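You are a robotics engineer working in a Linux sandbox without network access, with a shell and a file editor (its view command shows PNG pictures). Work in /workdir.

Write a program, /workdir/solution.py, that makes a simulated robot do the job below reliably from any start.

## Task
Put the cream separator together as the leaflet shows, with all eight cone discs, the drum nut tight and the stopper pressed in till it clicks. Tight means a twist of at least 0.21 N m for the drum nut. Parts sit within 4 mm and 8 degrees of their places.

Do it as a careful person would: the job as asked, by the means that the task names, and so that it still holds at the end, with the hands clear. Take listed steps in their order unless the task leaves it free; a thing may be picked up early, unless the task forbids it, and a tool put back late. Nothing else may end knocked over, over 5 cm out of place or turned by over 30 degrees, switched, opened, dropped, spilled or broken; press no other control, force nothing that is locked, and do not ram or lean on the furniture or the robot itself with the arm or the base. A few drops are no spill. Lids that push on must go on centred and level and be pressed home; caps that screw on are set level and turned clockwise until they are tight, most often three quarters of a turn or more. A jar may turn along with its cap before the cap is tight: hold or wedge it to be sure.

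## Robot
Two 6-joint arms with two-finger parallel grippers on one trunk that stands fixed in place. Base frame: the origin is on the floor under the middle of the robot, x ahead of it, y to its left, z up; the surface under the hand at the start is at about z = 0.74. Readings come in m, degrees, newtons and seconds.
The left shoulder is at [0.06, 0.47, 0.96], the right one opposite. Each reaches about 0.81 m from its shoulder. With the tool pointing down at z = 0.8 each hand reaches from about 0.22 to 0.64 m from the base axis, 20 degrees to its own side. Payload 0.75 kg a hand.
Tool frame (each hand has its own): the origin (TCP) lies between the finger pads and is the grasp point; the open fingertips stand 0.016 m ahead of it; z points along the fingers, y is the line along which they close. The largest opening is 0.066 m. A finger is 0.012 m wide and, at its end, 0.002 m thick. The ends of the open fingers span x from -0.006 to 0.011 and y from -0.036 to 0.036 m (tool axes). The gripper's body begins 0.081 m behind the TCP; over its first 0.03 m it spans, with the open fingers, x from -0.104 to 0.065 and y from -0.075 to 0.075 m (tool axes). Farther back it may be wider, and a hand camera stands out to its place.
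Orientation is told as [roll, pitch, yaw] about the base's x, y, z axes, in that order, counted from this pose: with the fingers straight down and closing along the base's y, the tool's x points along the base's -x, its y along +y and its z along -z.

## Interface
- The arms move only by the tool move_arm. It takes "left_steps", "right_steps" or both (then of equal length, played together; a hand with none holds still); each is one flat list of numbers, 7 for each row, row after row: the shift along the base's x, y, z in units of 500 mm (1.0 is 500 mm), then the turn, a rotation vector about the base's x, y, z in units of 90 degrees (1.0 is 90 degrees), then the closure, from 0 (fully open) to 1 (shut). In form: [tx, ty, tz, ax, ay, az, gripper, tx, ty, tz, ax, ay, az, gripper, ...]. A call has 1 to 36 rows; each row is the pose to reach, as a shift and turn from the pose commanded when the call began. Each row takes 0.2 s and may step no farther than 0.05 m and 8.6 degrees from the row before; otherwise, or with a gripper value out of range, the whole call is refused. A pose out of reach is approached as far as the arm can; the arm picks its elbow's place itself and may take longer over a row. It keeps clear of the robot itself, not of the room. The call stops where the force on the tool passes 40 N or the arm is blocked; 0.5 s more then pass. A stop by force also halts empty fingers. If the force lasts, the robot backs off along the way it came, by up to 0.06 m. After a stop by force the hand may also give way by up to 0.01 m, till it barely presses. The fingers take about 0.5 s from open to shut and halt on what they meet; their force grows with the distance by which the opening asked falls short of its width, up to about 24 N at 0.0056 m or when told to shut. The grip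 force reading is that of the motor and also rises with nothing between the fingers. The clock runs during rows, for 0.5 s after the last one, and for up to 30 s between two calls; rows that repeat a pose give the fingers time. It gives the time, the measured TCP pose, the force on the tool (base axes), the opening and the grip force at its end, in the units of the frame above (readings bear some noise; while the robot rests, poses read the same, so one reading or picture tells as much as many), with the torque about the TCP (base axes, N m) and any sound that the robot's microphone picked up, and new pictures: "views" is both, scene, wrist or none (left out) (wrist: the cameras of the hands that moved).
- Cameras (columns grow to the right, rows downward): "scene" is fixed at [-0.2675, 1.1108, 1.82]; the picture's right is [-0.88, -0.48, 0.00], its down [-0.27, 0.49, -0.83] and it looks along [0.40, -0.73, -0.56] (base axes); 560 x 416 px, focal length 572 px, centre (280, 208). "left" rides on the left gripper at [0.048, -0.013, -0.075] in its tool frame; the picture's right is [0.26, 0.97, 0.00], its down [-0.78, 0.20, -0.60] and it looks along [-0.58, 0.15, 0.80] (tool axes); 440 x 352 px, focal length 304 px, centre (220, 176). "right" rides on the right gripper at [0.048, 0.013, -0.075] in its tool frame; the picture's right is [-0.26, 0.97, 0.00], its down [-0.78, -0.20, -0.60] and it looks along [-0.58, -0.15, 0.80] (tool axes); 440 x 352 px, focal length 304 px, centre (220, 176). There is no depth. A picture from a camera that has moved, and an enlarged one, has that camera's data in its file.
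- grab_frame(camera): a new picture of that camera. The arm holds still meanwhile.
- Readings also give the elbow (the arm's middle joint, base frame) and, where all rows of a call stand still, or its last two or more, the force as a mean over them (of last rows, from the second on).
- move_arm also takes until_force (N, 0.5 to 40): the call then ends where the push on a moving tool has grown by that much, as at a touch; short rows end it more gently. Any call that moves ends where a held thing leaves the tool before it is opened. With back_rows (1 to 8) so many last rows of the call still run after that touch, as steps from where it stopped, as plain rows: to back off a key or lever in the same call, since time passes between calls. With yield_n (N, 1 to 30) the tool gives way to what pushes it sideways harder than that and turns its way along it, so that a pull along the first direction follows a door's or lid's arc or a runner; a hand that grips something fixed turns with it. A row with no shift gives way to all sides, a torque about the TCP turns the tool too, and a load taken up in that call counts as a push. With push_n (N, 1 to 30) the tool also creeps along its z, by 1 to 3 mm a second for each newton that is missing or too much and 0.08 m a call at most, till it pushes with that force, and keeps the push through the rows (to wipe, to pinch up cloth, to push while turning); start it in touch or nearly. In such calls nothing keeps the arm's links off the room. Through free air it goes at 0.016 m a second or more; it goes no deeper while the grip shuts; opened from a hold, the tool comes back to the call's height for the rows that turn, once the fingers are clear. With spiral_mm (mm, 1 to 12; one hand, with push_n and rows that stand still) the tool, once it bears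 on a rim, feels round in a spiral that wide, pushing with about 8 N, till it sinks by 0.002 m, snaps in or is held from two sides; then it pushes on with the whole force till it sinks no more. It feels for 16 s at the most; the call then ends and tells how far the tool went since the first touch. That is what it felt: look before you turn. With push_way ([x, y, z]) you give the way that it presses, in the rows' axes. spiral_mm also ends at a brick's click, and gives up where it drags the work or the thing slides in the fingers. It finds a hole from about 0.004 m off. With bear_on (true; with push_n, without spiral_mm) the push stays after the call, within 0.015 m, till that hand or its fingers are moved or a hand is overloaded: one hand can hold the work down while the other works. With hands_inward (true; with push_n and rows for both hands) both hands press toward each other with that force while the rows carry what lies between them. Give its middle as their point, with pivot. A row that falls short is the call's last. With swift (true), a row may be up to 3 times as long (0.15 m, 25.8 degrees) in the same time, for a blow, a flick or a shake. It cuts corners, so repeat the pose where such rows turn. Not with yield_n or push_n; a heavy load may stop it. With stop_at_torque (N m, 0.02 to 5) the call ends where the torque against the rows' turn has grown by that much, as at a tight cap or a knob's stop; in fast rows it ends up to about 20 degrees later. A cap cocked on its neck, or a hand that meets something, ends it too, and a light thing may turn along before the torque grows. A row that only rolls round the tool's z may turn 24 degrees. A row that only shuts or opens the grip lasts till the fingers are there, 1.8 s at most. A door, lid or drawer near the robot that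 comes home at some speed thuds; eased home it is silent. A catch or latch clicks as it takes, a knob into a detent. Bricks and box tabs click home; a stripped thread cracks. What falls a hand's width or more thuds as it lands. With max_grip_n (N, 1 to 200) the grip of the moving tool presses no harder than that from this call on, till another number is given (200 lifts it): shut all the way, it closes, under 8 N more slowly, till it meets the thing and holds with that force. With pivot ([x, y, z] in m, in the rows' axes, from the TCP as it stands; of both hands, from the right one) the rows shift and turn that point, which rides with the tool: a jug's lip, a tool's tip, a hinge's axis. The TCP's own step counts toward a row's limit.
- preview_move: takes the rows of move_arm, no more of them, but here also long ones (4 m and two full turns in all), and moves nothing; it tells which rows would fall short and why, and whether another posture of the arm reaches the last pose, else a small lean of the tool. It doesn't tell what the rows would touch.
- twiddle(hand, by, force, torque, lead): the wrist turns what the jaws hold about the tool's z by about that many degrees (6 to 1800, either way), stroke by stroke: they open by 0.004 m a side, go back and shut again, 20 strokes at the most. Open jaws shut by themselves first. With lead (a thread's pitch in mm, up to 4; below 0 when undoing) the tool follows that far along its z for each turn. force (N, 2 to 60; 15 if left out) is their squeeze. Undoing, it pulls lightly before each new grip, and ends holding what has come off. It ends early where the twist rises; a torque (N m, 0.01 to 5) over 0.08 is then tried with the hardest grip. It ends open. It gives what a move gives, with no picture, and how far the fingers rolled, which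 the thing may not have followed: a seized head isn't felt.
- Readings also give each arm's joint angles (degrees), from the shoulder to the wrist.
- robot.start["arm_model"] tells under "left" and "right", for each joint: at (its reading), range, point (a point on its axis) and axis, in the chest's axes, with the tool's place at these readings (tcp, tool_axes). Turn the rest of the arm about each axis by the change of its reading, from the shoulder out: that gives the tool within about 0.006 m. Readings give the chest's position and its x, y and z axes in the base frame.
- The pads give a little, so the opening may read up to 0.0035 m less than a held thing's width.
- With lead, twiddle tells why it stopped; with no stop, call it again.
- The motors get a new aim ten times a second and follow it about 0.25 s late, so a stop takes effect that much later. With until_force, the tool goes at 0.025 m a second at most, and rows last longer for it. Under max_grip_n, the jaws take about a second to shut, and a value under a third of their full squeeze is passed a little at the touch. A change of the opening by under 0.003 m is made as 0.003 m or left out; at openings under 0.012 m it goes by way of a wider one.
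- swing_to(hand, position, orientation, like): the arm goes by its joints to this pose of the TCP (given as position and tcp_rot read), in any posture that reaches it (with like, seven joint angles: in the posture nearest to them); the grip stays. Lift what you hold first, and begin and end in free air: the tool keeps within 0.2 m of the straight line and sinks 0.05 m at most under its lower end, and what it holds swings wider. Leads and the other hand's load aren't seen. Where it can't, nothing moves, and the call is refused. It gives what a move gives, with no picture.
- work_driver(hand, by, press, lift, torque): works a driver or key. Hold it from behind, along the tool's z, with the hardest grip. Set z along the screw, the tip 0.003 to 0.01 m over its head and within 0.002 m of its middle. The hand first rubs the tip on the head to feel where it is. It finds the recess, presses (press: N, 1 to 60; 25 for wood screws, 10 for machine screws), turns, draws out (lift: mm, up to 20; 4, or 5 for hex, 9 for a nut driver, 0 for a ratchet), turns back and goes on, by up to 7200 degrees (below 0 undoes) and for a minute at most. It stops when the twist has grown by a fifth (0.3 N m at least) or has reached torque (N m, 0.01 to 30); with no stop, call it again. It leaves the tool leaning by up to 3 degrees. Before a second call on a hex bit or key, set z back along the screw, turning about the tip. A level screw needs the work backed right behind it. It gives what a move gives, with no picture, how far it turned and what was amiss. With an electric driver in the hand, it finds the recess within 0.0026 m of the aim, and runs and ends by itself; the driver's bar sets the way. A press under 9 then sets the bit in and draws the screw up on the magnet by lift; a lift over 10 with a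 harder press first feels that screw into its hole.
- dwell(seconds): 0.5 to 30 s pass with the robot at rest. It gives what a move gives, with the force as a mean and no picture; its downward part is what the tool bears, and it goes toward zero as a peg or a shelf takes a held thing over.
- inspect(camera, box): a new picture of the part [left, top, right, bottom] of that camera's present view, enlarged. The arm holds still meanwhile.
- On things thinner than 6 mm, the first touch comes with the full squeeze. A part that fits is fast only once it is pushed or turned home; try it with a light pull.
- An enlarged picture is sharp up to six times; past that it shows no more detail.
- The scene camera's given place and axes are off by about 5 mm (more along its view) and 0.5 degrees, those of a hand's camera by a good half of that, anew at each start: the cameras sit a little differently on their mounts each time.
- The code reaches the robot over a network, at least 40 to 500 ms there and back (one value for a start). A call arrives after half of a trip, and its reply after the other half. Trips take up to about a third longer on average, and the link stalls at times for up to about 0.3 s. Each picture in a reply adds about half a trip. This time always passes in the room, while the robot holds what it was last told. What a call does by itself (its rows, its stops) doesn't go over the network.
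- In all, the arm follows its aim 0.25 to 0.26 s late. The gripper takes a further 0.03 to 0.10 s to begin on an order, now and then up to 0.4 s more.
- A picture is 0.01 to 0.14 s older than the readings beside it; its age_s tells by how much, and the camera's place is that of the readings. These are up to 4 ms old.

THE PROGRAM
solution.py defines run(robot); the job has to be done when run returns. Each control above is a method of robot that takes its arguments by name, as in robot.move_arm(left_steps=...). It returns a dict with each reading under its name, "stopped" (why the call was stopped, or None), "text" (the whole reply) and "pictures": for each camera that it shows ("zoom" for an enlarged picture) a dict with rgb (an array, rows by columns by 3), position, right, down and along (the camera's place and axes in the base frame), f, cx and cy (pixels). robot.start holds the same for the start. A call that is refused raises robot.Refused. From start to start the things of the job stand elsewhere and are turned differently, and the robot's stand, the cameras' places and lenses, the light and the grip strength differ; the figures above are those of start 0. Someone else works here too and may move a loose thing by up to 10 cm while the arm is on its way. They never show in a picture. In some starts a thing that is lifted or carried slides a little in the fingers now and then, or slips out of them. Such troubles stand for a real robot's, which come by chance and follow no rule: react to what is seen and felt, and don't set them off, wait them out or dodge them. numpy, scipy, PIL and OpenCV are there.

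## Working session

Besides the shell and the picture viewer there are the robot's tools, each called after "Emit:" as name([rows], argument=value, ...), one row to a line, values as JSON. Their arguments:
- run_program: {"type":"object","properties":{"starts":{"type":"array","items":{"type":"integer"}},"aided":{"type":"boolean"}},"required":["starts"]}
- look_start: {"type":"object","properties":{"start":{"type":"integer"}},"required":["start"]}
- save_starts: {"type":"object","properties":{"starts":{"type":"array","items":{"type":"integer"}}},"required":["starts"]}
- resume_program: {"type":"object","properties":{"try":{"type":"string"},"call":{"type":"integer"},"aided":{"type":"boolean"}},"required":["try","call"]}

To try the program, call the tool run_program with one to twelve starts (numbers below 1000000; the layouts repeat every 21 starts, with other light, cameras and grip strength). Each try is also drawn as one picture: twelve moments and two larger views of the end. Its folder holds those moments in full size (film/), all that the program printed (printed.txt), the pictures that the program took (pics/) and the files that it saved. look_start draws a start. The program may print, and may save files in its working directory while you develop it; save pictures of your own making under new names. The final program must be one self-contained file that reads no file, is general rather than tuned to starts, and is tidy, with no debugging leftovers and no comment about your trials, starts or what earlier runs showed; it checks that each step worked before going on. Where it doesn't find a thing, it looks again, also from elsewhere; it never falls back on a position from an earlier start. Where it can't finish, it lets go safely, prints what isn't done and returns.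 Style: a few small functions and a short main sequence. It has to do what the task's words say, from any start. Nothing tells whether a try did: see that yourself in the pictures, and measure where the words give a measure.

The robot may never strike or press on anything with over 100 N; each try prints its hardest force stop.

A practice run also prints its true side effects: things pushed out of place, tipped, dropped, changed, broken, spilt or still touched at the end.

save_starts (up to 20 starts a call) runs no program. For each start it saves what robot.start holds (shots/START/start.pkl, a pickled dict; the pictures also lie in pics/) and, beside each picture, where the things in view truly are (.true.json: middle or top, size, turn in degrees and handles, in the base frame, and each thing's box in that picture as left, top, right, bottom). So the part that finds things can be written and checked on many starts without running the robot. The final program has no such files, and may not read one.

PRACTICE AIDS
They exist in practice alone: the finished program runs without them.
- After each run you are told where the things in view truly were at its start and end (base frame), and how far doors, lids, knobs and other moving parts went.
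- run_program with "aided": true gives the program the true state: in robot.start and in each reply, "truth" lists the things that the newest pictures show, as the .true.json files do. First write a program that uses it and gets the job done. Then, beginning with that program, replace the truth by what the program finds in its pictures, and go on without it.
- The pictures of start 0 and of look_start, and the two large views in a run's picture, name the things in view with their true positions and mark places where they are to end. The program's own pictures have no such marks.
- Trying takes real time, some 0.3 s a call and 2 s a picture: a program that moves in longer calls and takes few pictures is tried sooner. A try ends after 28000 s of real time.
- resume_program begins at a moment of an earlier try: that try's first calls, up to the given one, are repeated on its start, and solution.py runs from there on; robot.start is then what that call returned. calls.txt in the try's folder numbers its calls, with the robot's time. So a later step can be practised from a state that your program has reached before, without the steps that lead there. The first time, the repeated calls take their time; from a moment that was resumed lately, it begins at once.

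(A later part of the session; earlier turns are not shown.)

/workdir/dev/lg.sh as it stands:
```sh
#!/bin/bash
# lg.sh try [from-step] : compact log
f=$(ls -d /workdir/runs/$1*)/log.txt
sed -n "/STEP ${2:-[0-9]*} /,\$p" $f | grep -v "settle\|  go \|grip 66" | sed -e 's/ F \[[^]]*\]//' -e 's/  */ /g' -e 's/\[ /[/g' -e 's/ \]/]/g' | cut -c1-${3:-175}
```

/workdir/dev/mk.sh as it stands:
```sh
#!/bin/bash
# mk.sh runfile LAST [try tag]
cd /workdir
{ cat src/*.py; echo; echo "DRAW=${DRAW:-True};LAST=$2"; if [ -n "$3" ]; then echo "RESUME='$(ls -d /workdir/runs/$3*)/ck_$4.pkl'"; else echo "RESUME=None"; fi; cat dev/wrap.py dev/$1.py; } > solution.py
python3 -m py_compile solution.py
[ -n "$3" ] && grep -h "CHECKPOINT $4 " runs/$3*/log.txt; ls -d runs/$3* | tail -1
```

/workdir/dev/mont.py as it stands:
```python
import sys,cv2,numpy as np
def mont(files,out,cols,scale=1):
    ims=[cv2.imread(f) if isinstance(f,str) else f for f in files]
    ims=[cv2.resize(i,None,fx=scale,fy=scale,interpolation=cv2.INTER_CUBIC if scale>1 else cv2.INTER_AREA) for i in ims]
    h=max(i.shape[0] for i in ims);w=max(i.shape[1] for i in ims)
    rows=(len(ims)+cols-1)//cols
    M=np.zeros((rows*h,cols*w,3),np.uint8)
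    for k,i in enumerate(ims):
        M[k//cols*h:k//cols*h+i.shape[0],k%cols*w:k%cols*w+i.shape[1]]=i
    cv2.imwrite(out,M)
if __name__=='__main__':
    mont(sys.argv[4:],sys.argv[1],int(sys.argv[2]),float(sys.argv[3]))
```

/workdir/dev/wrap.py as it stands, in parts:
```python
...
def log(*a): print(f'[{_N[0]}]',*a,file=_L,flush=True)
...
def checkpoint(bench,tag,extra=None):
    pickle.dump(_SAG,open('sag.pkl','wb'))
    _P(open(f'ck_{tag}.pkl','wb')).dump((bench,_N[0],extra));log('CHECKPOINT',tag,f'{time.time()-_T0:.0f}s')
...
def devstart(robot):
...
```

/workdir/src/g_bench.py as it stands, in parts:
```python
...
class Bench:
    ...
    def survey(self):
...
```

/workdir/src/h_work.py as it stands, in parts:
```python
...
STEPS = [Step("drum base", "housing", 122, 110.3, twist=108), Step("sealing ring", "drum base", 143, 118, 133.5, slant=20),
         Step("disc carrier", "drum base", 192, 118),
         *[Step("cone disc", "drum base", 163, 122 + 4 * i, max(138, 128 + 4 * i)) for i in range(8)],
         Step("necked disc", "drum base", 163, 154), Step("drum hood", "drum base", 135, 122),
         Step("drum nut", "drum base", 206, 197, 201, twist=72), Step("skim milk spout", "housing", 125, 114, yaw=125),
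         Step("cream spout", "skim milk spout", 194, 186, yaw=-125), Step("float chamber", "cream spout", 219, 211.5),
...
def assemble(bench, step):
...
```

```bash
cd /workdir && cat runs/030_start0/log.txt | cut -c1-250; wc -l runs/024_start0/calls.txt runs/030_start0/calls.txt; tail -3 runs/024_start0/calls.txt | cut -c1-200; tail -9 runs/030_start0/calls.txt | cut -c1-200; grep -n "plan drum nut" runs/024_start0/log.txt; tail -8 runs/024_start0/log.txt | cut -c1-200; cat /tmp/sv.txt
```

```text
[928] CHECKPOINT 14 2298s
[928] STEP 14 skim milk spout
[928]  plan skim milk spout [0.38, -0.507, 0.74] right cost 0.3 tilt 0 side -1 az 0 348 to housing [ 0.5 -0.2  0.7] 1.4s
[929] TEXT 
[929]   grip 66.0 -> 66.0 0.0 moved [-20.5   3.6 -14.1]
[930]   go right [-15.   8. 121.   0.  50. -16.] err [23.9 -6.4 10.4] 1.5s
[931]   look right sup 0.48 size 967 sur 0 ch [-0.1 -0.  -1.1  0.1 -0.1 -0.1] skim milk spout rel [ -93.7 -257.3   -1.1] lean [-0.1  0. ] | hous:0.39/354/1
[931]      truth [0.352, -0.483, 0.779] [0.74, 0.819] yaw 139.0 tilt 0 est [0.38, -0.5074, 0.7784]
[932]   straight to z 98.4 err [33.  13.6 49.2] F [9.1, -3.6, -1.7] gap 23.2 
[934] REFUSED move_arm row 1 steps farther than a row can; nothing moved
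  928 runs/024_start0/calls.txt
  933 runs/030_start0/calls.txt
 1861 total
926 1756.4 s move_arm
927 1758.5 s move_arm
928 1759.5 s move_arm
925 1772.1 s move_arm
926 1773.9 s move_arm
927 1776.0 s move_arm
928 1777.1 s move_arm
929 1779.8 s move_arm
930 1785.4 s move_arm
931 1786.5 s move_arm
932 1790.4 s move_arm
933 1791.4 s move_arm
58:[675]  plan drum nut [0.593, -0.152, 0.739] right cost 3.6 tilt -30 side 1 az 144 324 to drum base [ 0.5 -0.2  0.8] 0.6s
[924] STOPPED stopped in row 6 (right hand): the torque grew by the amount asked; the commanded pose is now the measured one
[924] TEXT stopped in row 6 (right hand): the torque grew by the amount asked; the commanded pose is now the measured one
[924]   twist az 252 got -54 foot 196.4 F [-13.0, -1.8, -0.3] M [0.15, -0.26, -0.19]
[925]   grip 39.8 -> 39.8 0.0 moved [ 0.3  0.  -0.1]
[927]   go right [19. 21. 63. 20. 95. 92.] err [1.1 0.6 0.7] 0.5s
[928]   look right sup 0.64 size 201 sur 0 ch [-0.1 -0.1  1.2 -0.3 -0.   0. ] drum nut rel [  0.3   0.2 198.2] lean [-0.   0.3] | hous:0.64/1019/1 spou:0.43/924/1 base:0.58/289/4 hood:0.62/362/3
[928]      truth [0.473, -0.25, 0.943] [0.937, 0.949] yaw -85.0 tilt 0 est [0.4741, -0.2499, 0.9439]
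[928] CHECKPOINT 14 1130s
028_start22 hous .54/.51 bowl .55/.16 spou .47/.24 spou .65/.28 cham .55/.19 base .56/.19 hood .63/.16 ring .65/.21 carr .48/.33 .73/.28 .63 .62 .62 .62 .61 .59 .59 .56 floa .76/.22 stop .67/.44 nut .71/.22 | disc carrier 7.4 45s
028_start30 hous .68/.60 bowl .48/.18 spou .56/.25 spou .71/.66 cham .59/.25 base .62/.21 hood .69/.23 ring .71/.23 carr .58/.38 .77/.45 .68 .68 .68 .66 .66 .66 .66 .65 floa .84/.18 stop .71/.26 nut .79/.16 | disc carrier 7.5 44s
028_start23 hous .49/.47 bowl .48/.25 spou .57/.23 spou .67/.64 cham .55/.19 base .56/.19 hood .62/.20 ring .63/.24 carr .58/.41 .69/.31 .75 .75 .72 .72 .72 .70 .68 .66 floa .81/.19 stop .66/.26 nut .74/.29 | float chamber 8.1 42s
028_start26 hous .57/.52 bowl .52/.12 spou .47/.29 spou .64/.61 cham .52/.20 base .58/.23 hood .71/.24 ring .70/.21 carr .57/.34 .74/.21 .65 .65 .65 .65 .65 .64 .62 .62 floa .83/.27 stop .66/.26 nut .73/.14 | cone disc 3.1 42s
028_start27 hous .60/.52 bowl .44/.23 spou .47/.45 spou .64/.21 cham .52/.20 base .53/.21 hood .69/.25 ring .65/.23 carr .53/.34 .75/.22 .68 .68 .67 .67 .67 .66 .65 .64 floa .81/.41 stop .64/.53 nut .72/.30 | cone disc 6.1 40s
028_start28 hous .53/.52 bowl .52/.19 spou .50/.13 spou .62/.23 cham .51/.21 base .53/.22 hood .67/.28 ring .62/.22 carr .49/.36 .74/.30 .68 .67 .68 .65 .65 .64 .63 .63 floa .74/.21 stop .62/.30 nut .71/.34 | cone disc 4.4 40s
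028_start29 hous .67/.58 bowl .51/.11 spou .54/.13 spou .66/.54 cham .56/.20 base .61/.19 hood .73/.24 ring .67/.21 carr .44/.32 .77/.52 .68 .66 .66 .66 .66 .62 .62 .59 floa .85/.14 stop .63/.20 nut .69/.23 | disc carrier 1.7 40s
028_start31 hous .57/.51 bowl .50/.18 spou .56/.14 spou .67/.55 cham .61/.19 base .63/.18 hood .70/.21 ring .71/.21 carr .60/.35 .73/.30 .69 .68 .68 .67 .67 .67 .65 .65 floa .79/.19 stop .63/.22 nut .62/.27 | float 7.5 43s
028_start32 hous .59/.58 bowl .60/.23 spou .55/.26 spou .71/.61 cham .60/.23 base .64/.48 hood .77/.22 ring .77/.23 carr .61/.35 .75/.27 .73 .72 .71 .70 .70 .70 .69 .69 floa .82/.46 stop .75/.24 nut .82/.25 | float chamber 3.5 44s
029_start33 hous .51/.45 bowl .46/.22 spou .52/.22 spou .67/.28 cham .60/.21 base .61/.25 hood .73/.25 ring .72/.25 carr .64/.36 .77/.21 .73 .72 .71 .71 .71 .70 .70 .69 floa .83/.64 stop .64/.35 nut .75/.13 | drum hood 10.8 45s
029_start34 hous .52/.52 bowl .53/.12 spou .52/.23 spou .60/.20 cham .52/.19 base .55/.20 hood .71/.20 ring .72/.23 carr .49/.38 .77/.19 .71 .71 .70 .69 .69 .68 .67 .66 floa .72/.66 stop .58/.32 nut .71/.14 | float chamber 5.0 43s
029_start35 hous .65/.57 bowl .50/.17 spou .59/.40 spou .70/.23 cham .56/.23 base .61/.21 hood .75/.24 ring .70/.21 carr .54/.32 .78/.17 .69 .69 .68 .68 .66 .66 .64 .64 floa .82/.20 stop .67/.54 nut .73/.33 | float chamber 5.7 42s
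029_start36 hous .54/.44 bowl .49/.12 spou .52/.21 spou .61/.20 cham .50/.20 base .55/.19 hood .63/.20 ring .62/.22 carr .61/.38 .78/.30 .69 .69 .69 .66 .65 .65 .65 .62 floa .75/.50 stop .49/.17 nut .54/.19 | drum base 4.9 41s
029_start37 hous .56/.50 bowl .49/.26 spou .55/.27 spou .64/.53 cham .53/.21 base .61/.18 hood .68/.27 ring .65/.24 carr .51/.41 .77/.32 .74 .73 .72 .71 .70 .70 .70 .68 floa .81/.76 stop .58/.26 nut .75/.22 | float chamber 8.9 42s
029_start38 hous .51/.30 bowl .41/.19 spou .51/.31 spou .60/.58 cham .50/.21 base .51/.38 hood .74/.28 ring .59/.25 carr .61/.35 .59/.42 .77 .69 .69 .68 .69 .68 .69 .64 floa .82/.17 stop .59/.20 nut .60/.13 | drum hood 4.9 44s
029_start39 hous .55/.47 bowl .51/.18 spou .53/.28 spou .63/.40 cham .54/.23 base .58/.17 hood .65/.20 ring .68/.23 carr .57/.40 .67/.21 .72 .69 .69 .68 .67 .66 .66 .65 floa .79/.48 stop .59/.26 nut .66/.21 | cone disc 8.7 41s
029_start40 hous .64/.58 bowl .52/.33 spou .47/.23 spou .67/.30 cham .54/.27 base .53/.19 hood .64/.21 ring .65/.21 carr .54/.32 .74/.18 .63 .63 .61 .60 .61 .60 .60 .59 floa .81/.21 stop .67/.28 nut .76/.26 | float chamber 3.5 40s
```

View /workdir/runs/030_start0/film.png

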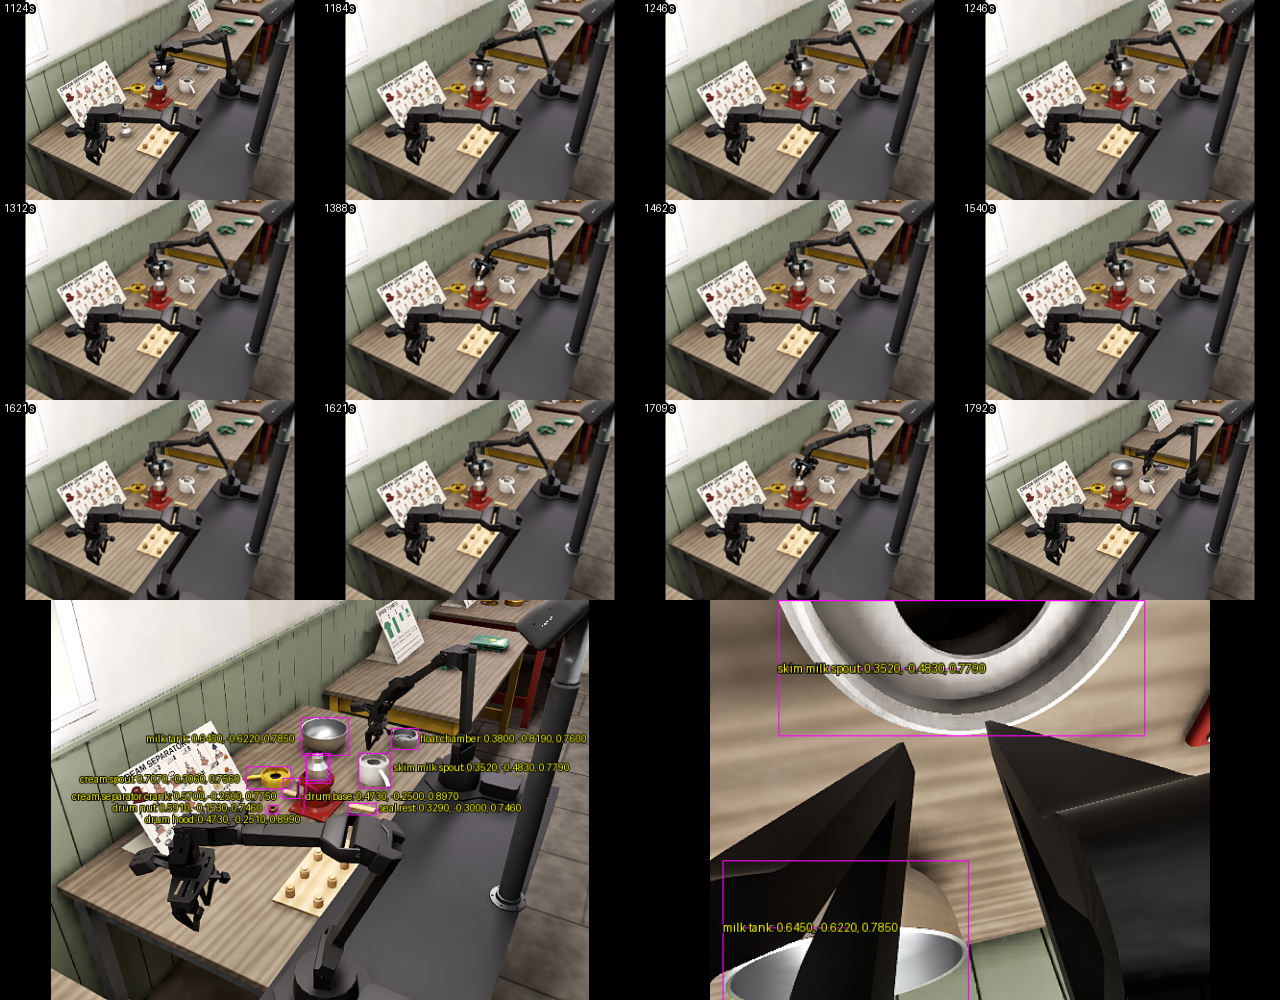

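```bash
cd /workdir && paste runs/024_start0/calls.txt runs/030_start0/calls.txt | awk '{d=$6-$2; if (d-p>0.15||p-d>0.15) print $1,$2,$6,d; p=d}' | head -20; grep -n "STOPPED\|STEP" runs/024_start0/log.txt | head -20; ls runs/024_start0 | grep -v "look_\|v_"
```

```text
635 1146.2 1146.7 0.5
659 1186.3 1186.5 0.2
662 1190.3 1190.7 0.4
696 1261.1 1259.5 -1.6
698 1263.9 1263.3 -0.6
700 1269.5 1268.8 -0.7
707 1282.8 1281.0 -1.8
709 1285.6 1284.5 -1.1
718 1303.8 1304.0 0.2
723 1314.0 1314.1 0.1
727 1318.6 1318.5 -0.1
729 1324.3 1325.9 1.6
739 1344.9 1344.4 -0.5
741 1347.5 1348.1 0.6
747 1362.5 1364.8 2.3
749 1365.3 1368.7 3.4
758 1384.5 1388.2 3.7
760 1387.7 1391.8 4.1
765 1401.9 1406.8 4.9
776 1423.8 1429.1 5.3
2:[622] STEP 12 drum hood
57:[675] STEP 13 drum nut
286:[924] STOPPED stopped in row 6 (right hand): the torque grew by the amount asked; the commanded pose is now the measured one
calls.txt
ck_12.pkl
ck_13.pkl
ck_14.pkl
film
film.png
log.txt
pics
printed.txt
sag.pkl
solution.py
```

```bash
cd /workdir && grep -l "left the tool" runs/*/log.txt runs/*/printed.txt; for f in $(grep -l "left the tool" runs/*/log.txt); do echo == $f; grep -B9 -A9 "STOPPED.*left the tool" $f | grep -v settle | cut -c1-210; done; grep -h "TROUBLE" runs/*/log.txt | cut -c1-150 | sed 's/\[[0-9]*\]//' | sort | uniq -c
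```

```text
runs/014_start0/log.txt
== runs/014_start0/log.txt
[51]   grip 29.8 -> 30.0 0.1 moved [-0.01  0.2  -0.3 ]
[52]   straight to z 116.3 err [ 0.97 -0.51  0.6 ] F [1.4, 0.6, 3.3] gap 30.0
[57]   straight to z 78.3 err [-0.92 -0.82  1.63] F [-0.8, 2.1, 4.1] gap 30.0
[62]   look right sup 0.65 size 848 sur 0 ch [ 0.03 -0.12  0.06  0.06  0.03  0.8 ] drum base rel [-216.74   53.77   -0.19] lean [-0.19 -0.12] | disc:0.41/183/0
[62]      truth [0.257, -0.197, 0.787] [0.74, 0.835] yaw -101.0 tilt 0 est [0.2573, -0.1965, 0.7873]
[65]   grip 0.0 -> 13.1 23.5 moved [-0.1 -0.1  0.1]
[66] STOPPED stopped in row 10 (right hand): the held thing left the tool; the commanded pose is now the measured one
[66]   straight to z 143.1 err [-0.82 -2.06 -4.46] F [2.1, 1.3, 1.5] gap 0.0
[67]   look right sup 0.13 size 580 sur 29 ch [-7.78 -0.09 -2.26  0.82  0.67 -0.09] drum base rel [-217.76   51.     59.55] lean [0.12 0.41] | hous:0.64/104/1
[67]      truth [0.263, -0.202, 0.787] [0.74, 0.835] yaw -93.0 tilt 0 est [0.2564, -0.1988, 0.847]
      1  TROUBLE the cone disc is not where it was
      1  TROUBLE the disc carrier does not sit well in the hand
      1  TROUBLE the fingers missed the cone disc
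      1  TROUBLE the sealing ring does not sit well in the hand
```

```bash
cd /workdir && cat > dev/r7.py <<'E'
PECKS=PECKS[:4]
_po=place_of
def place_of(bench,step):
    p=_po(bench,step);p.top=max(p.top,0.209);return p
def run(robot):
    bench,first=devstart(robot)
    if first is None:
        bench.survey();first=14
    for i in range(first,LAST):
        checkpoint(bench,i,i);log('STEP',i,STEPS[i].name)
        assemble(bench,STEPS[i])
    checkpoint(bench,LAST,LAST)
E
DRAW=True dev/mk.sh r7 20
```

```text
runs/030_start0
```

Emit:
run_program(starts=[0,4,28,29], aided=true)

```text
start 0: the program crashed; ended at 347 s after 157 calls; force stops 0; side effects: none; picture: runs/031_start0/film.png
truly, at the start (base frame, m): drum base middle [0.257, -0.197, 0.787], turned -101.0 degrees; sealing ring middle [0.329, -0.301, 0.754], turned -83.0 degrees; disc carrier middle [0.436, -0.054, 0.769], turned -20.0 degrees; cone disc middle [0.239, 0.172, 0.771], turned -88.0 degrees; cone disc middle [0.243, 0.086, 0.771], turned -88.0 degrees; cone disc middle [0.246, 0.0, 0.771], turned -88.0 degrees; cone disc middle [0.25, -0.086, 0.771], turned -88.0 degrees; cone disc middle [0.325, 0.175, 0.771], turned -88.0 degrees; cone disc middle [0.329, 0.089, 0.771], turned -88.0 degrees; cone disc middle [0.332, 0.003, 0.771], turned -88.0 degrees; cone disc middle [0.336, -0.083, 0.771], turned -88.0 degrees; necked top disc middle [0.615, -0.008, 0.759], turned -7.0 degrees; drum hood middle [0.486, 0.125, 0.777], turned -179.0 degrees; skim milk spout middle [0.352, -0.483, 0.779], turned 139.0 degrees; cream spout middle [0.707, -0.306, 0.756], turned 31.0 degrees; float chamber middle [0.38, -0.819, 0.76], turned -28.0 degrees
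truly, at the end (base frame, m): drum base middle [0.257, -0.197, 0.787], turned -101.0 degrees; sealing ring middle [0.329, -0.301, 0.754], turned -83.0 degrees; disc carrier middle [0.436, -0.054, 0.769], turned -20.0 degrees; cone disc middle [0.239, 0.172, 0.771], turned -88.0 degrees; cone disc middle [0.243, 0.086, 0.771], turned -88.0 degrees; cone disc middle [0.246, 0.0, 0.771], turned -88.0 degrees; cone disc middle [0.25, -0.086, 0.771], turned -88.0 degrees; cone disc middle [0.325, 0.175, 0.771], turned -88.0 degrees; cone disc middle [0.329, 0.089, 0.771], turned -88.0 degrees; cone disc middle [0.332, 0.003, 0.771], turned -88.0 degrees; cone disc middle [0.336, -0.083, 0.771], turned -88.0 degrees; necked top disc middle [0.615, -0.008, 0.759], turned -7.0 degrees; drum hood middle [0.486, 0.125, 0.777], turned -179.0 degrees; skim milk spout middle [0.252, -0.442, 0.779], turned 145.0 degrees; cream spout middle [0.707, -0.306, 0.756], turned 31.0 degrees; float chamber middle [0.38, -0.819, 0.76], turned -28.0 degrees
Traceback (most recent call last):
  File "solution.py", line 1544, in run
    assemble(bench,STEPS[i])
    ~~~~~~~~^^^^^^^^^^^^^^^^
  File "solution.py", line 1394, in assemble
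    place = place_of(bench, step)
  File "solution.py", line 1537, in place_of
    p=_po(bench,step);p.top=max(p.top,0.209);return p
  File "solution.py", line 1386, in place_of
    anchor = next(part for part in bench.stack if part.name == step.onto)
StopIteration

start 4: the program crashed; ended at 217 s after 117 calls; force stops 0; side effects: sep skim is still touched; picture: runs/031_start4/film.png
truly, at the start (base frame, m): drum base middle [0.311, -0.202, 0.787], turned 31.0 degrees; sealing ring middle [0.33, -0.334, 0.754], turned -89.0 degrees; disc carrier middle [0.597, -0.036, 0.769], turned 110.0 degrees; cone disc middle [0.262, 0.218, 0.771], turned -94.0 degrees; cone disc middle [0.256, 0.132, 0.771], turned -94.0 degrees; cone disc middle [0.25, 0.046, 0.771], turned -94.0 degrees; cone disc middle [0.244, -0.039, 0.771], turned -94.0 degrees; cone disc middle [0.348, 0.212, 0.771], turned -94.0 degrees; cone disc middle [0.342, 0.126, 0.771], turned -94.0 degrees; cone disc middle [0.336, 0.04, 0.771], turned -94.0 degrees; cone disc middle [0.33, -0.046, 0.771], turned -94.0 degrees; necked top disc middle [0.637, -0.193, 0.759], turned 158.0 degrees; drum hood middle [0.581, 0.193, 0.777], turned 161.0 degrees; skim milk spout middle [0.284, -0.502, 0.779], turned -80.0 degrees; cream spout middle [0.481, -0.45, 0.756], turned -62.0 degrees; float chamber middle [0.404, -0.785, 0.76], turned 153.0 degrees
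truly, at the end (base frame, m): drum base middle [0.311, -0.202, 0.787], turned 31.0 degrees; sealing ring middle [0.33, -0.334, 0.754], turned -89.0 degrees; disc carrier middle [0.597, -0.036, 0.769], turned 110.0 degrees; cone disc middle [0.262, 0.218, 0.771], turned -94.0 degrees; cone disc middle [0.256, 0.132, 0.771], turned -94.0 degrees; cone disc middle [0.25, 0.046, 0.771], turned -94.0 degrees; cone disc middle [0.244, -0.039, 0.771], turned -94.0 degrees; cone disc middle [0.348, 0.212, 0.771], turned -94.0 degrees; cone disc middle [0.342, 0.126, 0.771], turned -94.0 degrees; cone disc middle [0.336, 0.04, 0.771], turned -94.0 degrees; cone disc middle [0.33, -0.046, 0.771], turned -94.0 degrees; necked top disc middle [0.637, -0.193, 0.759], turned 158.0 degrees; drum hood middle [0.581, 0.193, 0.777], turned 161.0 degrees; skim milk spout middle [0.452, -0.219, 0.895], turned 123.0 degrees; cream spout middle [0.481, -0.45, 0.756], turned -62.0 degrees; float chamber middle [0.404, -0.785, 0.76], turned 153.0 degrees
Traceback (most recent call last):
  File "solution.py", line 1544, in run
    assemble(bench,STEPS[i])
    ~~~~~~~~^^^^^^^^^^^^^^^^
  File "solution.py", line 1400, in assemble
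    put(bench, thing, hold)
    ~~~^^^^^^^^^^^^^^^^^^^^
  File "solution.py", line 1351, in put
    (nest if hold.place.slant else lower)(bench, thing, hold)
    ~~~~~~~~~~~~~~~~~~~~~~~~~~~~~~~~~~~~~^^^^^^^^^^^^^^^^^^^^
  File "solution.py", line 1277, in lower
    raise Trouble(f"the {thing.name} does not go into its place")
<run_path>.Trouble: the skim milk spout does not go into its place

start 28: the program crashed; ended at 250 s after 112 calls; force stops 0; side effects: sep skim is still touched; picture: runs/031_start28/film.png
truly, at the start (base frame, m): drum base middle [0.259, -0.193, 0.787], turned 4.0 degrees; sealing ring middle [0.297, -0.328, 0.754], turned -106.0 degrees; disc carrier middle [0.672, -0.29, 0.769], turned 58.0 degrees; cone disc middle [0.258, 0.212, 0.771], turned -88.0 degrees; cone disc middle [0.26, 0.126, 0.771], turned -88.0 degrees; cone disc middle [0.263, 0.04, 0.771], turned -88.0 degrees; cone disc middle [0.265, -0.046, 0.771], turned -88.0 degrees; cone disc middle [0.344, 0.215, 0.771], turned -88.0 degrees; cone disc middle [0.346, 0.129, 0.771], turned -88.0 degrees; cone disc middle [0.349, 0.043, 0.771], turned -88.0 degrees; cone disc middle [0.351, -0.043, 0.771], turned -88.0 degrees; necked top disc middle [0.449, 0.263, 0.759], turned -134.0 degrees; drum hood middle [0.464, -0.066, 0.777], turned -55.0 degrees; skim milk spout middle [0.28, -0.523, 0.779], turned -89.0 degrees; cream spout middle [0.471, -0.436, 0.756], turned -13.0 degrees; float chamber middle [0.421, -0.785, 0.76], turned 96.0 degrees
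truly, at the end (base frame, m): drum base middle [0.259, -0.193, 0.787], turned 4.0 degrees; sealing ring middle [0.297, -0.328, 0.754], turned -106.0 degrees; disc carrier middle [0.672, -0.29, 0.769], turned 58.0 degrees; cone disc middle [0.258, 0.212, 0.771], turned -88.0 degrees; cone disc middle [0.26, 0.126, 0.771], turned -88.0 degrees; cone disc middle [0.263, 0.04, 0.771], turned -88.0 degrees; cone disc middle [0.265, -0.046, 0.771], turned -88.0 degrees; cone disc middle [0.344, 0.215, 0.771], turned -88.0 degrees; cone disc middle [0.346, 0.129, 0.771], turned -88.0 degrees; cone disc middle [0.349, 0.043, 0.771], turned -88.0 degrees; cone disc middle [0.351, -0.043, 0.771], turned -88.0 degrees; necked top disc middle [0.449, 0.263, 0.759], turned -134.0 degrees; drum hood middle [0.464, -0.066, 0.777], turned -55.0 degrees; skim milk spout middle [0.447, -0.224, 0.896], turned 137.0 degrees; cream spout middle [0.471, -0.436, 0.756], turned -13.0 degrees; float chamber middle [0.421, -0.785, 0.76], turned 96.0 degrees
Traceback (most recent call last):
  File "solution.py", line 1544, in run
    assemble(bench,STEPS[i])
    ~~~~~~~~^^^^^^^^^^^^^^^^
  File "solution.py", line 1400, in assemble
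    put(bench, thing, hold)
    ~~~^^^^^^^^^^^^^^^^^^^^
  File "solution.py", line 1351, in put
    (nest if hold.place.slant else lower)(bench, thing, hold)
    ~~~~~~~~~~~~~~~~~~~~~~~~~~~~~~~~~~~~~^^^^^^^^^^^^^^^^^^^^
  File "solution.py", line 1277, in lower
    raise Trouble(f"the {thing.name} does not go into its place")
<run_path>.Trouble: the skim milk spout does not go into its place

start 29: the program crashed; ended at 225 s after 126 calls; force stops 0; side effects: sep skim is still touched; picture: runs/031_start29/film.png
truly, at the start (base frame, m): drum base middle [0.315, -0.116, 0.787], turned -99.0 degrees; sealing ring middle [0.271, -0.215, 0.754], turned -88.0 degrees; disc carrier middle [0.632, -0.179, 0.769], turned -62.0 degrees; cone disc middle [0.248, 0.249, 0.771], turned -89.0 degrees; cone disc middle [0.249, 0.163, 0.771], turned -89.0 degrees; cone disc middle [0.251, 0.077, 0.771], turned -89.0 degrees; cone disc middle [0.334, 0.251, 0.771], turned -89.0 degrees; cone disc middle [0.335, 0.165, 0.771], turned -89.0 degrees; cone disc middle [0.337, 0.079, 0.771], turned -89.0 degrees; cone disc middle [0.339, -0.007, 0.771], turned -89.0 degrees; necked top disc middle [0.556, 0.006, 0.759], turned -94.0 degrees; drum hood middle [0.487, 0.137, 0.777], turned -108.0 degrees; skim milk spout middle [0.278, -0.362, 0.779], turned -91.0 degrees; cream spout middle [0.435, -0.373, 0.756], turned -82.0 degrees; float chamber middle [0.39, -0.578, 0.76], turned -34.0 degrees; milk float middle [0.599, 0.128, 0.749], turned -141.0 degrees
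truly, at the end (base frame, m): drum base middle [0.315, -0.116, 0.787], turned -99.0 degrees; sealing ring middle [0.271, -0.215, 0.754], turned -88.0 degrees; disc carrier middle [0.632, -0.179, 0.769], turned -62.0 degrees; cone disc middle [0.248, 0.249, 0.771], turned -89.0 degrees; cone disc middle [0.249, 0.163, 0.771], turned -89.0 degrees; cone disc middle [0.251, 0.077, 0.771], turned -89.0 degrees; cone disc middle [0.253, -0.009, 0.771], turned -89.0 degrees; cone disc middle [0.334, 0.251, 0.771], turned -89.0 degrees; cone disc middle [0.335, 0.165, 0.771], turned -89.0 degrees; cone disc middle [0.337, 0.079, 0.771], turned -89.0 degrees; cone disc middle [0.339, -0.007, 0.771], turned -89.0 degrees; necked top disc middle [0.556, 0.006, 0.759], turned -94.0 degrees; drum hood middle [0.487, 0.137, 0.777], turned -108.0 degrees; skim milk spout middle [0.457, -0.117, 0.894], turned 115.0 degrees; cream spout middle [0.435, -0.373, 0.756], turned -82.0 degrees; float chamber middle [0.39, -0.578, 0.76], turned -34.0 degrees
Traceback (most recent call last):
  File "solution.py", line 1544, in run
    assemble(bench,STEPS[i])
    ~~~~~~~~^^^^^^^^^^^^^^^^
  File "solution.py", line 1400, in assemble
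    put(bench, thing, hold)
    ~~~^^^^^^^^^^^^^^^^^^^^
  File "solution.py", line 1351, in put
    (nest if hold.place.slant else lower)(bench, thing, hold)
    ~~~~~~~~~~~~~~~~~~~~~~~~~~~~~~~~~~~~~^^^^^^^^^^^^^^^^^^^^
  File "solution.py", line 1277, in lower
    raise Trouble(f"the {thing.name} does not go into its place")
<run_path>.Trouble: the skim milk spout does not go into its place
```

```bash
cd /workdir; dev/lg.sh 031_start0 14 190 | head -60; dev/lg.sh 031_start4 14 190 | head -32
```

```text
[46] STEP 14 skim milk spout
[46] plan skim milk spout [0.38, -0.508, 0.74] right cost 0.2 tilt 0 side -1 az 12 0 to housing [0.5 -0.2 0.7] 1.9s
[50] look right sup 0.00 size 468 sur 0 ch [-7.4 -9.5 -0.8 0.4 0.2 -0.4] skim milk spout rel [-101.3 -266.5 -0.7] lean [0.3 -0.4] | 
[50] truth [0.274, -0.526, 0.779] [0.74, 0.819] yaw 139.0 tilt 0 est [0.3732, -0.5183, 0.7788]
[50] TROUBLE the skim milk spout is not where it was
[61] plan skim milk spout [0.302, -0.552, 0.74] right cost 0.3 tilt 0 side -1 az 0 348 to housing [0.5 -0.2 0.7] 1.2s
[64] look right sup 0.42 size 441 sur 1 ch [0.6 0.8 -0.5 0.3 -0.2 -2.] skim milk spout rel [-172.1 -299.3 -0.5] lean [-0.1 -0.3] | 
[64] truth [0.274, -0.526, 0.779] [0.74, 0.819] yaw 139.0 tilt 0 est [0.3021, -0.5511, 0.779]
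[65] straight to z 99.0 err [0.2 -1. 0.4] gap 23.4 
[69] straight to z 80.0 err [0.6 -2.5 1.5] gap 23.4 
[74] look right sup 0.29 size 240 sur 0 ch [-0.5 -0.6 -0.3 0.1 -0.1 -0.4] skim milk spout rel [-172.6 -300. -0.8] lean [-0.2 -0.4] | 
[74] truth [0.274, -0.526, 0.779] [0.74, 0.819] yaw 139.0 tilt 0 est [0.3015, -0.5518, 0.7787]
[74] TROUBLE the skim milk spout is not where it was
[85] plan skim milk spout [0.301, -0.535, 0.74] right cost 0.3 tilt 0 side -1 az 12 0 to housing [0.5 -0.2 0.7] 1.2s
[88] look right sup 0.41 size 440 sur 0 ch [-0.1 -0.1 -0.4 -0.2 -0.1 3.9] skim milk spout rel [-173.8 -283.5 -0.1] lean [-0. 0.1] | 
[88] truth [0.272, -0.511, 0.779] [0.74, 0.819] yaw 141.0 tilt 0 est [0.3005, -0.535, 0.7794]
[89] straight to z 99.4 err [0.2 1. -0.4] gap 24.0 
[90] straight to z 80.4 err [0.7 1.6 -0.8] gap 24.0 
[94] look right sup 0.40 size 267 sur 0 ch [0.1 0.2 -0.4 0.2 0.1 -1.6] skim milk spout rel [-173.6 -283.3 -0.5] lean [0.1 -0.1] | 
[94] truth [0.272, -0.511, 0.779] [0.74, 0.819] yaw 141.0 tilt 0 est [0.3007, -0.535, 0.779]
[94] TROUBLE the skim milk spout is not where it was
[105] plan skim milk spout [0.296, -0.516, 0.74] right cost 0.3 tilt 0 side -1 az 12 0 to housing [0.5 -0.2 0.7] 1.2s
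[108] look right sup 0.42 size 440 sur 0 ch [0. 0.1 -0.9 0.1 0.1 -2.6] skim milk spout rel [-178.2 -264. -0.9] lean [0.2 -0.1] | 
[108] truth [0.267, -0.492, 0.779] [0.74, 0.819] yaw 141.0 tilt 0 est [0.2962, -0.5156, 0.7786]
[109] straight to z 98.6 err [-1. 0.7 -0.1] gap 24.0 
[110] straight to z 79.6 err [0.9 -0.1 0.9] gap 24.0 
[111] look right sup 0.35 size 220 sur 0 ch [-0.8 -0.3 -0.2 -0.1 0.3 1.8] skim milk spout rel [-179. -264.3 -1.1] lean [0.5 0.] | 
[111] truth [0.267, -0.492, 0.779] [0.74, 0.819] yaw 141.0 tilt 0 est [0.2956, -0.5158, 0.7784]
[111] TROUBLE the skim milk spout is not where it was
[122] plan skim milk spout [0.292, -0.499, 0.74] right cost 0.3 tilt 0 side -1 az 12 0 to housing [0.5 -0.2 0.7] 1.2s
[125] look right sup 0.44 size 452 sur 0 ch [-0.4 0. -0.2 0.1 0.1 -0.] skim milk spout rel [-182.7 -247.5 -0.3] lean [0.2 -0.1] | 
[125] truth [0.263, -0.475, 0.779] [0.74, 0.819] yaw 142.0 tilt 0 est [0.2917, -0.4991, 0.7792]
[126] straight to z 99.2 err [0.8 -0.5 -0.4] gap 23.4 
[127] straight to z 80.2 err [-0.5 -0.1 0.7] gap 23.4 
[128] look right sup 0.37 size 280 sur 0 ch [-0.1 0.1 -0.4 -0. 0.1 1.5] skim milk spout rel [-182.8 -247.4 -0.7] lean [0.2 -0.1] | 
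[128] truth [0.263, -0.475, 0.779] [0.74, 0.819] yaw 142.0 tilt 0 est [0.2917, -0.499, 0.7788]
[128] TROUBLE the skim milk spout is not where it was
[139] plan skim milk spout [0.288, -0.484, 0.74] right cost 0.3 tilt 0 side -1 az 12 0 to housing [0.5 -0.2 0.7] 1.1s
[142] look right sup 0.42 size 438 sur 1 ch [-0. 0.3 -0.1 0.1 0. -0.] skim milk spout rel [-186.8 -232.1 -0.] lean [0.1 -0.1] | 
[142] truth [0.258, -0.461, 0.779] [0.74, 0.819] yaw 144.0 tilt 0 est [0.2876, -0.4837, 0.7795]
[143] straight to z 99.5 err [0.7 -0.2 0.8] gap 23.6 
[144] straight to z 80.5 err [-0.3 -1.2 0.1] gap 23.6 
[146] look right sup 0.39 size 298 sur 0 ch [-0.1 -0.4 -1.3 0.1 0.4 5.1] skim milk spout rel [-186.9 -232.5 -1.3] lean [0.5 -0.1] | 
[146] truth [0.258, -0.461, 0.779] [0.74, 0.819] yaw 144.0 tilt 0 est [0.2878, -0.4842, 0.7782]
[146] TROUBLE the skim milk spout is not where it was
[157] CHECKPOINT 15 230s
[157] STEP 15 cream spout
[46] STEP 14 skim milk spout
[46] plan skim milk spout [0.273, -0.465, 0.74] right cost 0.3 tilt 0 side 1 az 264 108 to housing [0.5 -0.2 0.7] 1.1s
[50] look right sup 0.50 size 860 sur 0 ch [-0.5 0.3 -0.4 -0.3 -0.1 0.2] skim milk spout rel [-195.6 -216.7 -0.] lean [-0.1 0.2] | 
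[50] truth [0.284, -0.502, 0.779] [0.74, 0.819] yaw -80.0 tilt 0 est [0.2728, -0.4643, 0.7795]
[51] straight to z 99.5 err [0.5 1.7 0.4] gap 23.2 
[53] straight to z 80.5 err [1.4 1.9 1.5] gap 23.2 
[55] look right sup 0.44 size 604 sur 0 ch [0. -0.3 0.2 -0.1 0. -0.] skim milk spout rel [-195.6 -217. 0.2] lean [-0.1 0.3] | 
[55] truth [0.284, -0.502, 0.779] [0.74, 0.819] yaw -80.0 tilt 0 est [0.2728, -0.4645, 0.7797]
[57] grip 0.0 -> 7.4 32.9 moved [-0.2 -0.5 -0.]
[59] look right sup 0.41 size 360 sur 2 ch [2.3 0. -4.7 -0.3 2. 2.] skim milk spout rel [-198.4 -213.4 26.4] lean [-0.7 -1.9] | 
[59] truth [0.28, -0.5, 0.801] [0.761, 0.842] yaw -81.0 tilt 1 est [0.2696, -0.4625, 0.8058]
[62] look right sup 0.43 size 356 sur 0 ch [0. -0.1 -0.1 -0. -0.2 0.2] skim milk spout rel [0.3 1.5 231.4] lean [-0.1 -0.2] | hous:0.71/143/1
[62] truth [0.451, -0.22, 1.008] [0.965, 1.051] yaw 126.0 tilt 2 est [0.4686, -0.2464, 1.0109]
[63] straight to z 288.3 err [1.5 0.6 -0.8] gap 7.4 foot 212.1
[66] straight to z 274.6 err [-0.7 1.1 -0.6] gap 7.4 foot 198.7
[69] straight to z 262.2 err [1.9 0.5 1.4] gap 7.4 foot 188.6
[71] straight to z 250.2 err [1.6 -1.9 -0.] gap 7.4 foot 174.8
[74] straight to z 236.3 err [0.4 -0.5 -3.4] gap 7.4 foot 157.6
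[77] straight to z 220.2 err [0.3 0.5 -0.7] gap 7.4 foot 144.2
[78] straight to z 207.4 err [0.7 0.5 0.3] gap 7.4 foot 132.5
[81] straight to z 203.3 err [0.5 0.1 0.2] gap 7.4 foot 128.2
[82] look right sup 0.43 size 348 sur 0 ch [0.4 -0.4 -0.6 0.4 0.2 0.2] skim milk spout rel [0.3 0.3 128.5] lean [-0.3 0.2] | hous:0.55/288/0
[82] truth [0.451, -0.221, 0.905] [0.862, 0.947] yaw 126.0 tilt 2 est [0.4685, -0.2474, 0.908]
[83] straight to z 191.6 err [0.5 1. 2.4] gap 7.4 foot 119.2
[86] straight to z 185.0 err [1.6 1.7 8.3] gap 7.6 foot 119.2
[88] look right sup 0.42 size 360 sur 0 ch [2.3 2.5 1.5 -2.1 1.8 -0.8] skim milk spout rel [0.8 -0.1 117.7] lean [0.4 1.9] | hous:0.56/277/0
[88] truth [0.452, -0.22, 0.894] [0.854, 0.933] yaw 126.0 tilt 0 est [0.4695, -0.2465, 0.8972]
[89] straight to z 197.7 err [-0.2 -1. -3.7] gap 7.4 foot 118.6
[90] look right sup 0.46 size 344 sur 0 ch [0.6 -1.6 -3.3 1.9 0.4 -0.] skim milk spout rel [0.9 -1. 121.9] lean [-1.6 0.1] | hous:0.47/254/0
[90] truth [0.452, -0.221, 0.896] [0.854, 0.938] yaw 126.0 tilt 2 est [0.4683, -0.2487, 0.9014]
[98] straight to z 183.4 err [1.3 0.8 9.9] gap 7.6 foot 120.6
[100] look right sup 0.44 size 364 sur 0 ch [2.3 1.9 1. -1.8 2. -0.9] skim milk spout rel [1.1 -0.5 119.8] lean [0.1 1.6] | hous:0.54/246/0
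```

```bash
cd /workdir && python3 dev/mont.py /workdir/dev/m.png 3 0.62 runs/031_start0/look_0064.jpg runs/031_start0/look_0074.jpg runs/031_start4/look_0050.jpg runs/031_start4/look_0055.jpg runs/031_start4/look_0062.jpg runs/031_start4/look_0088.jpg
```

```text
(no output)
```

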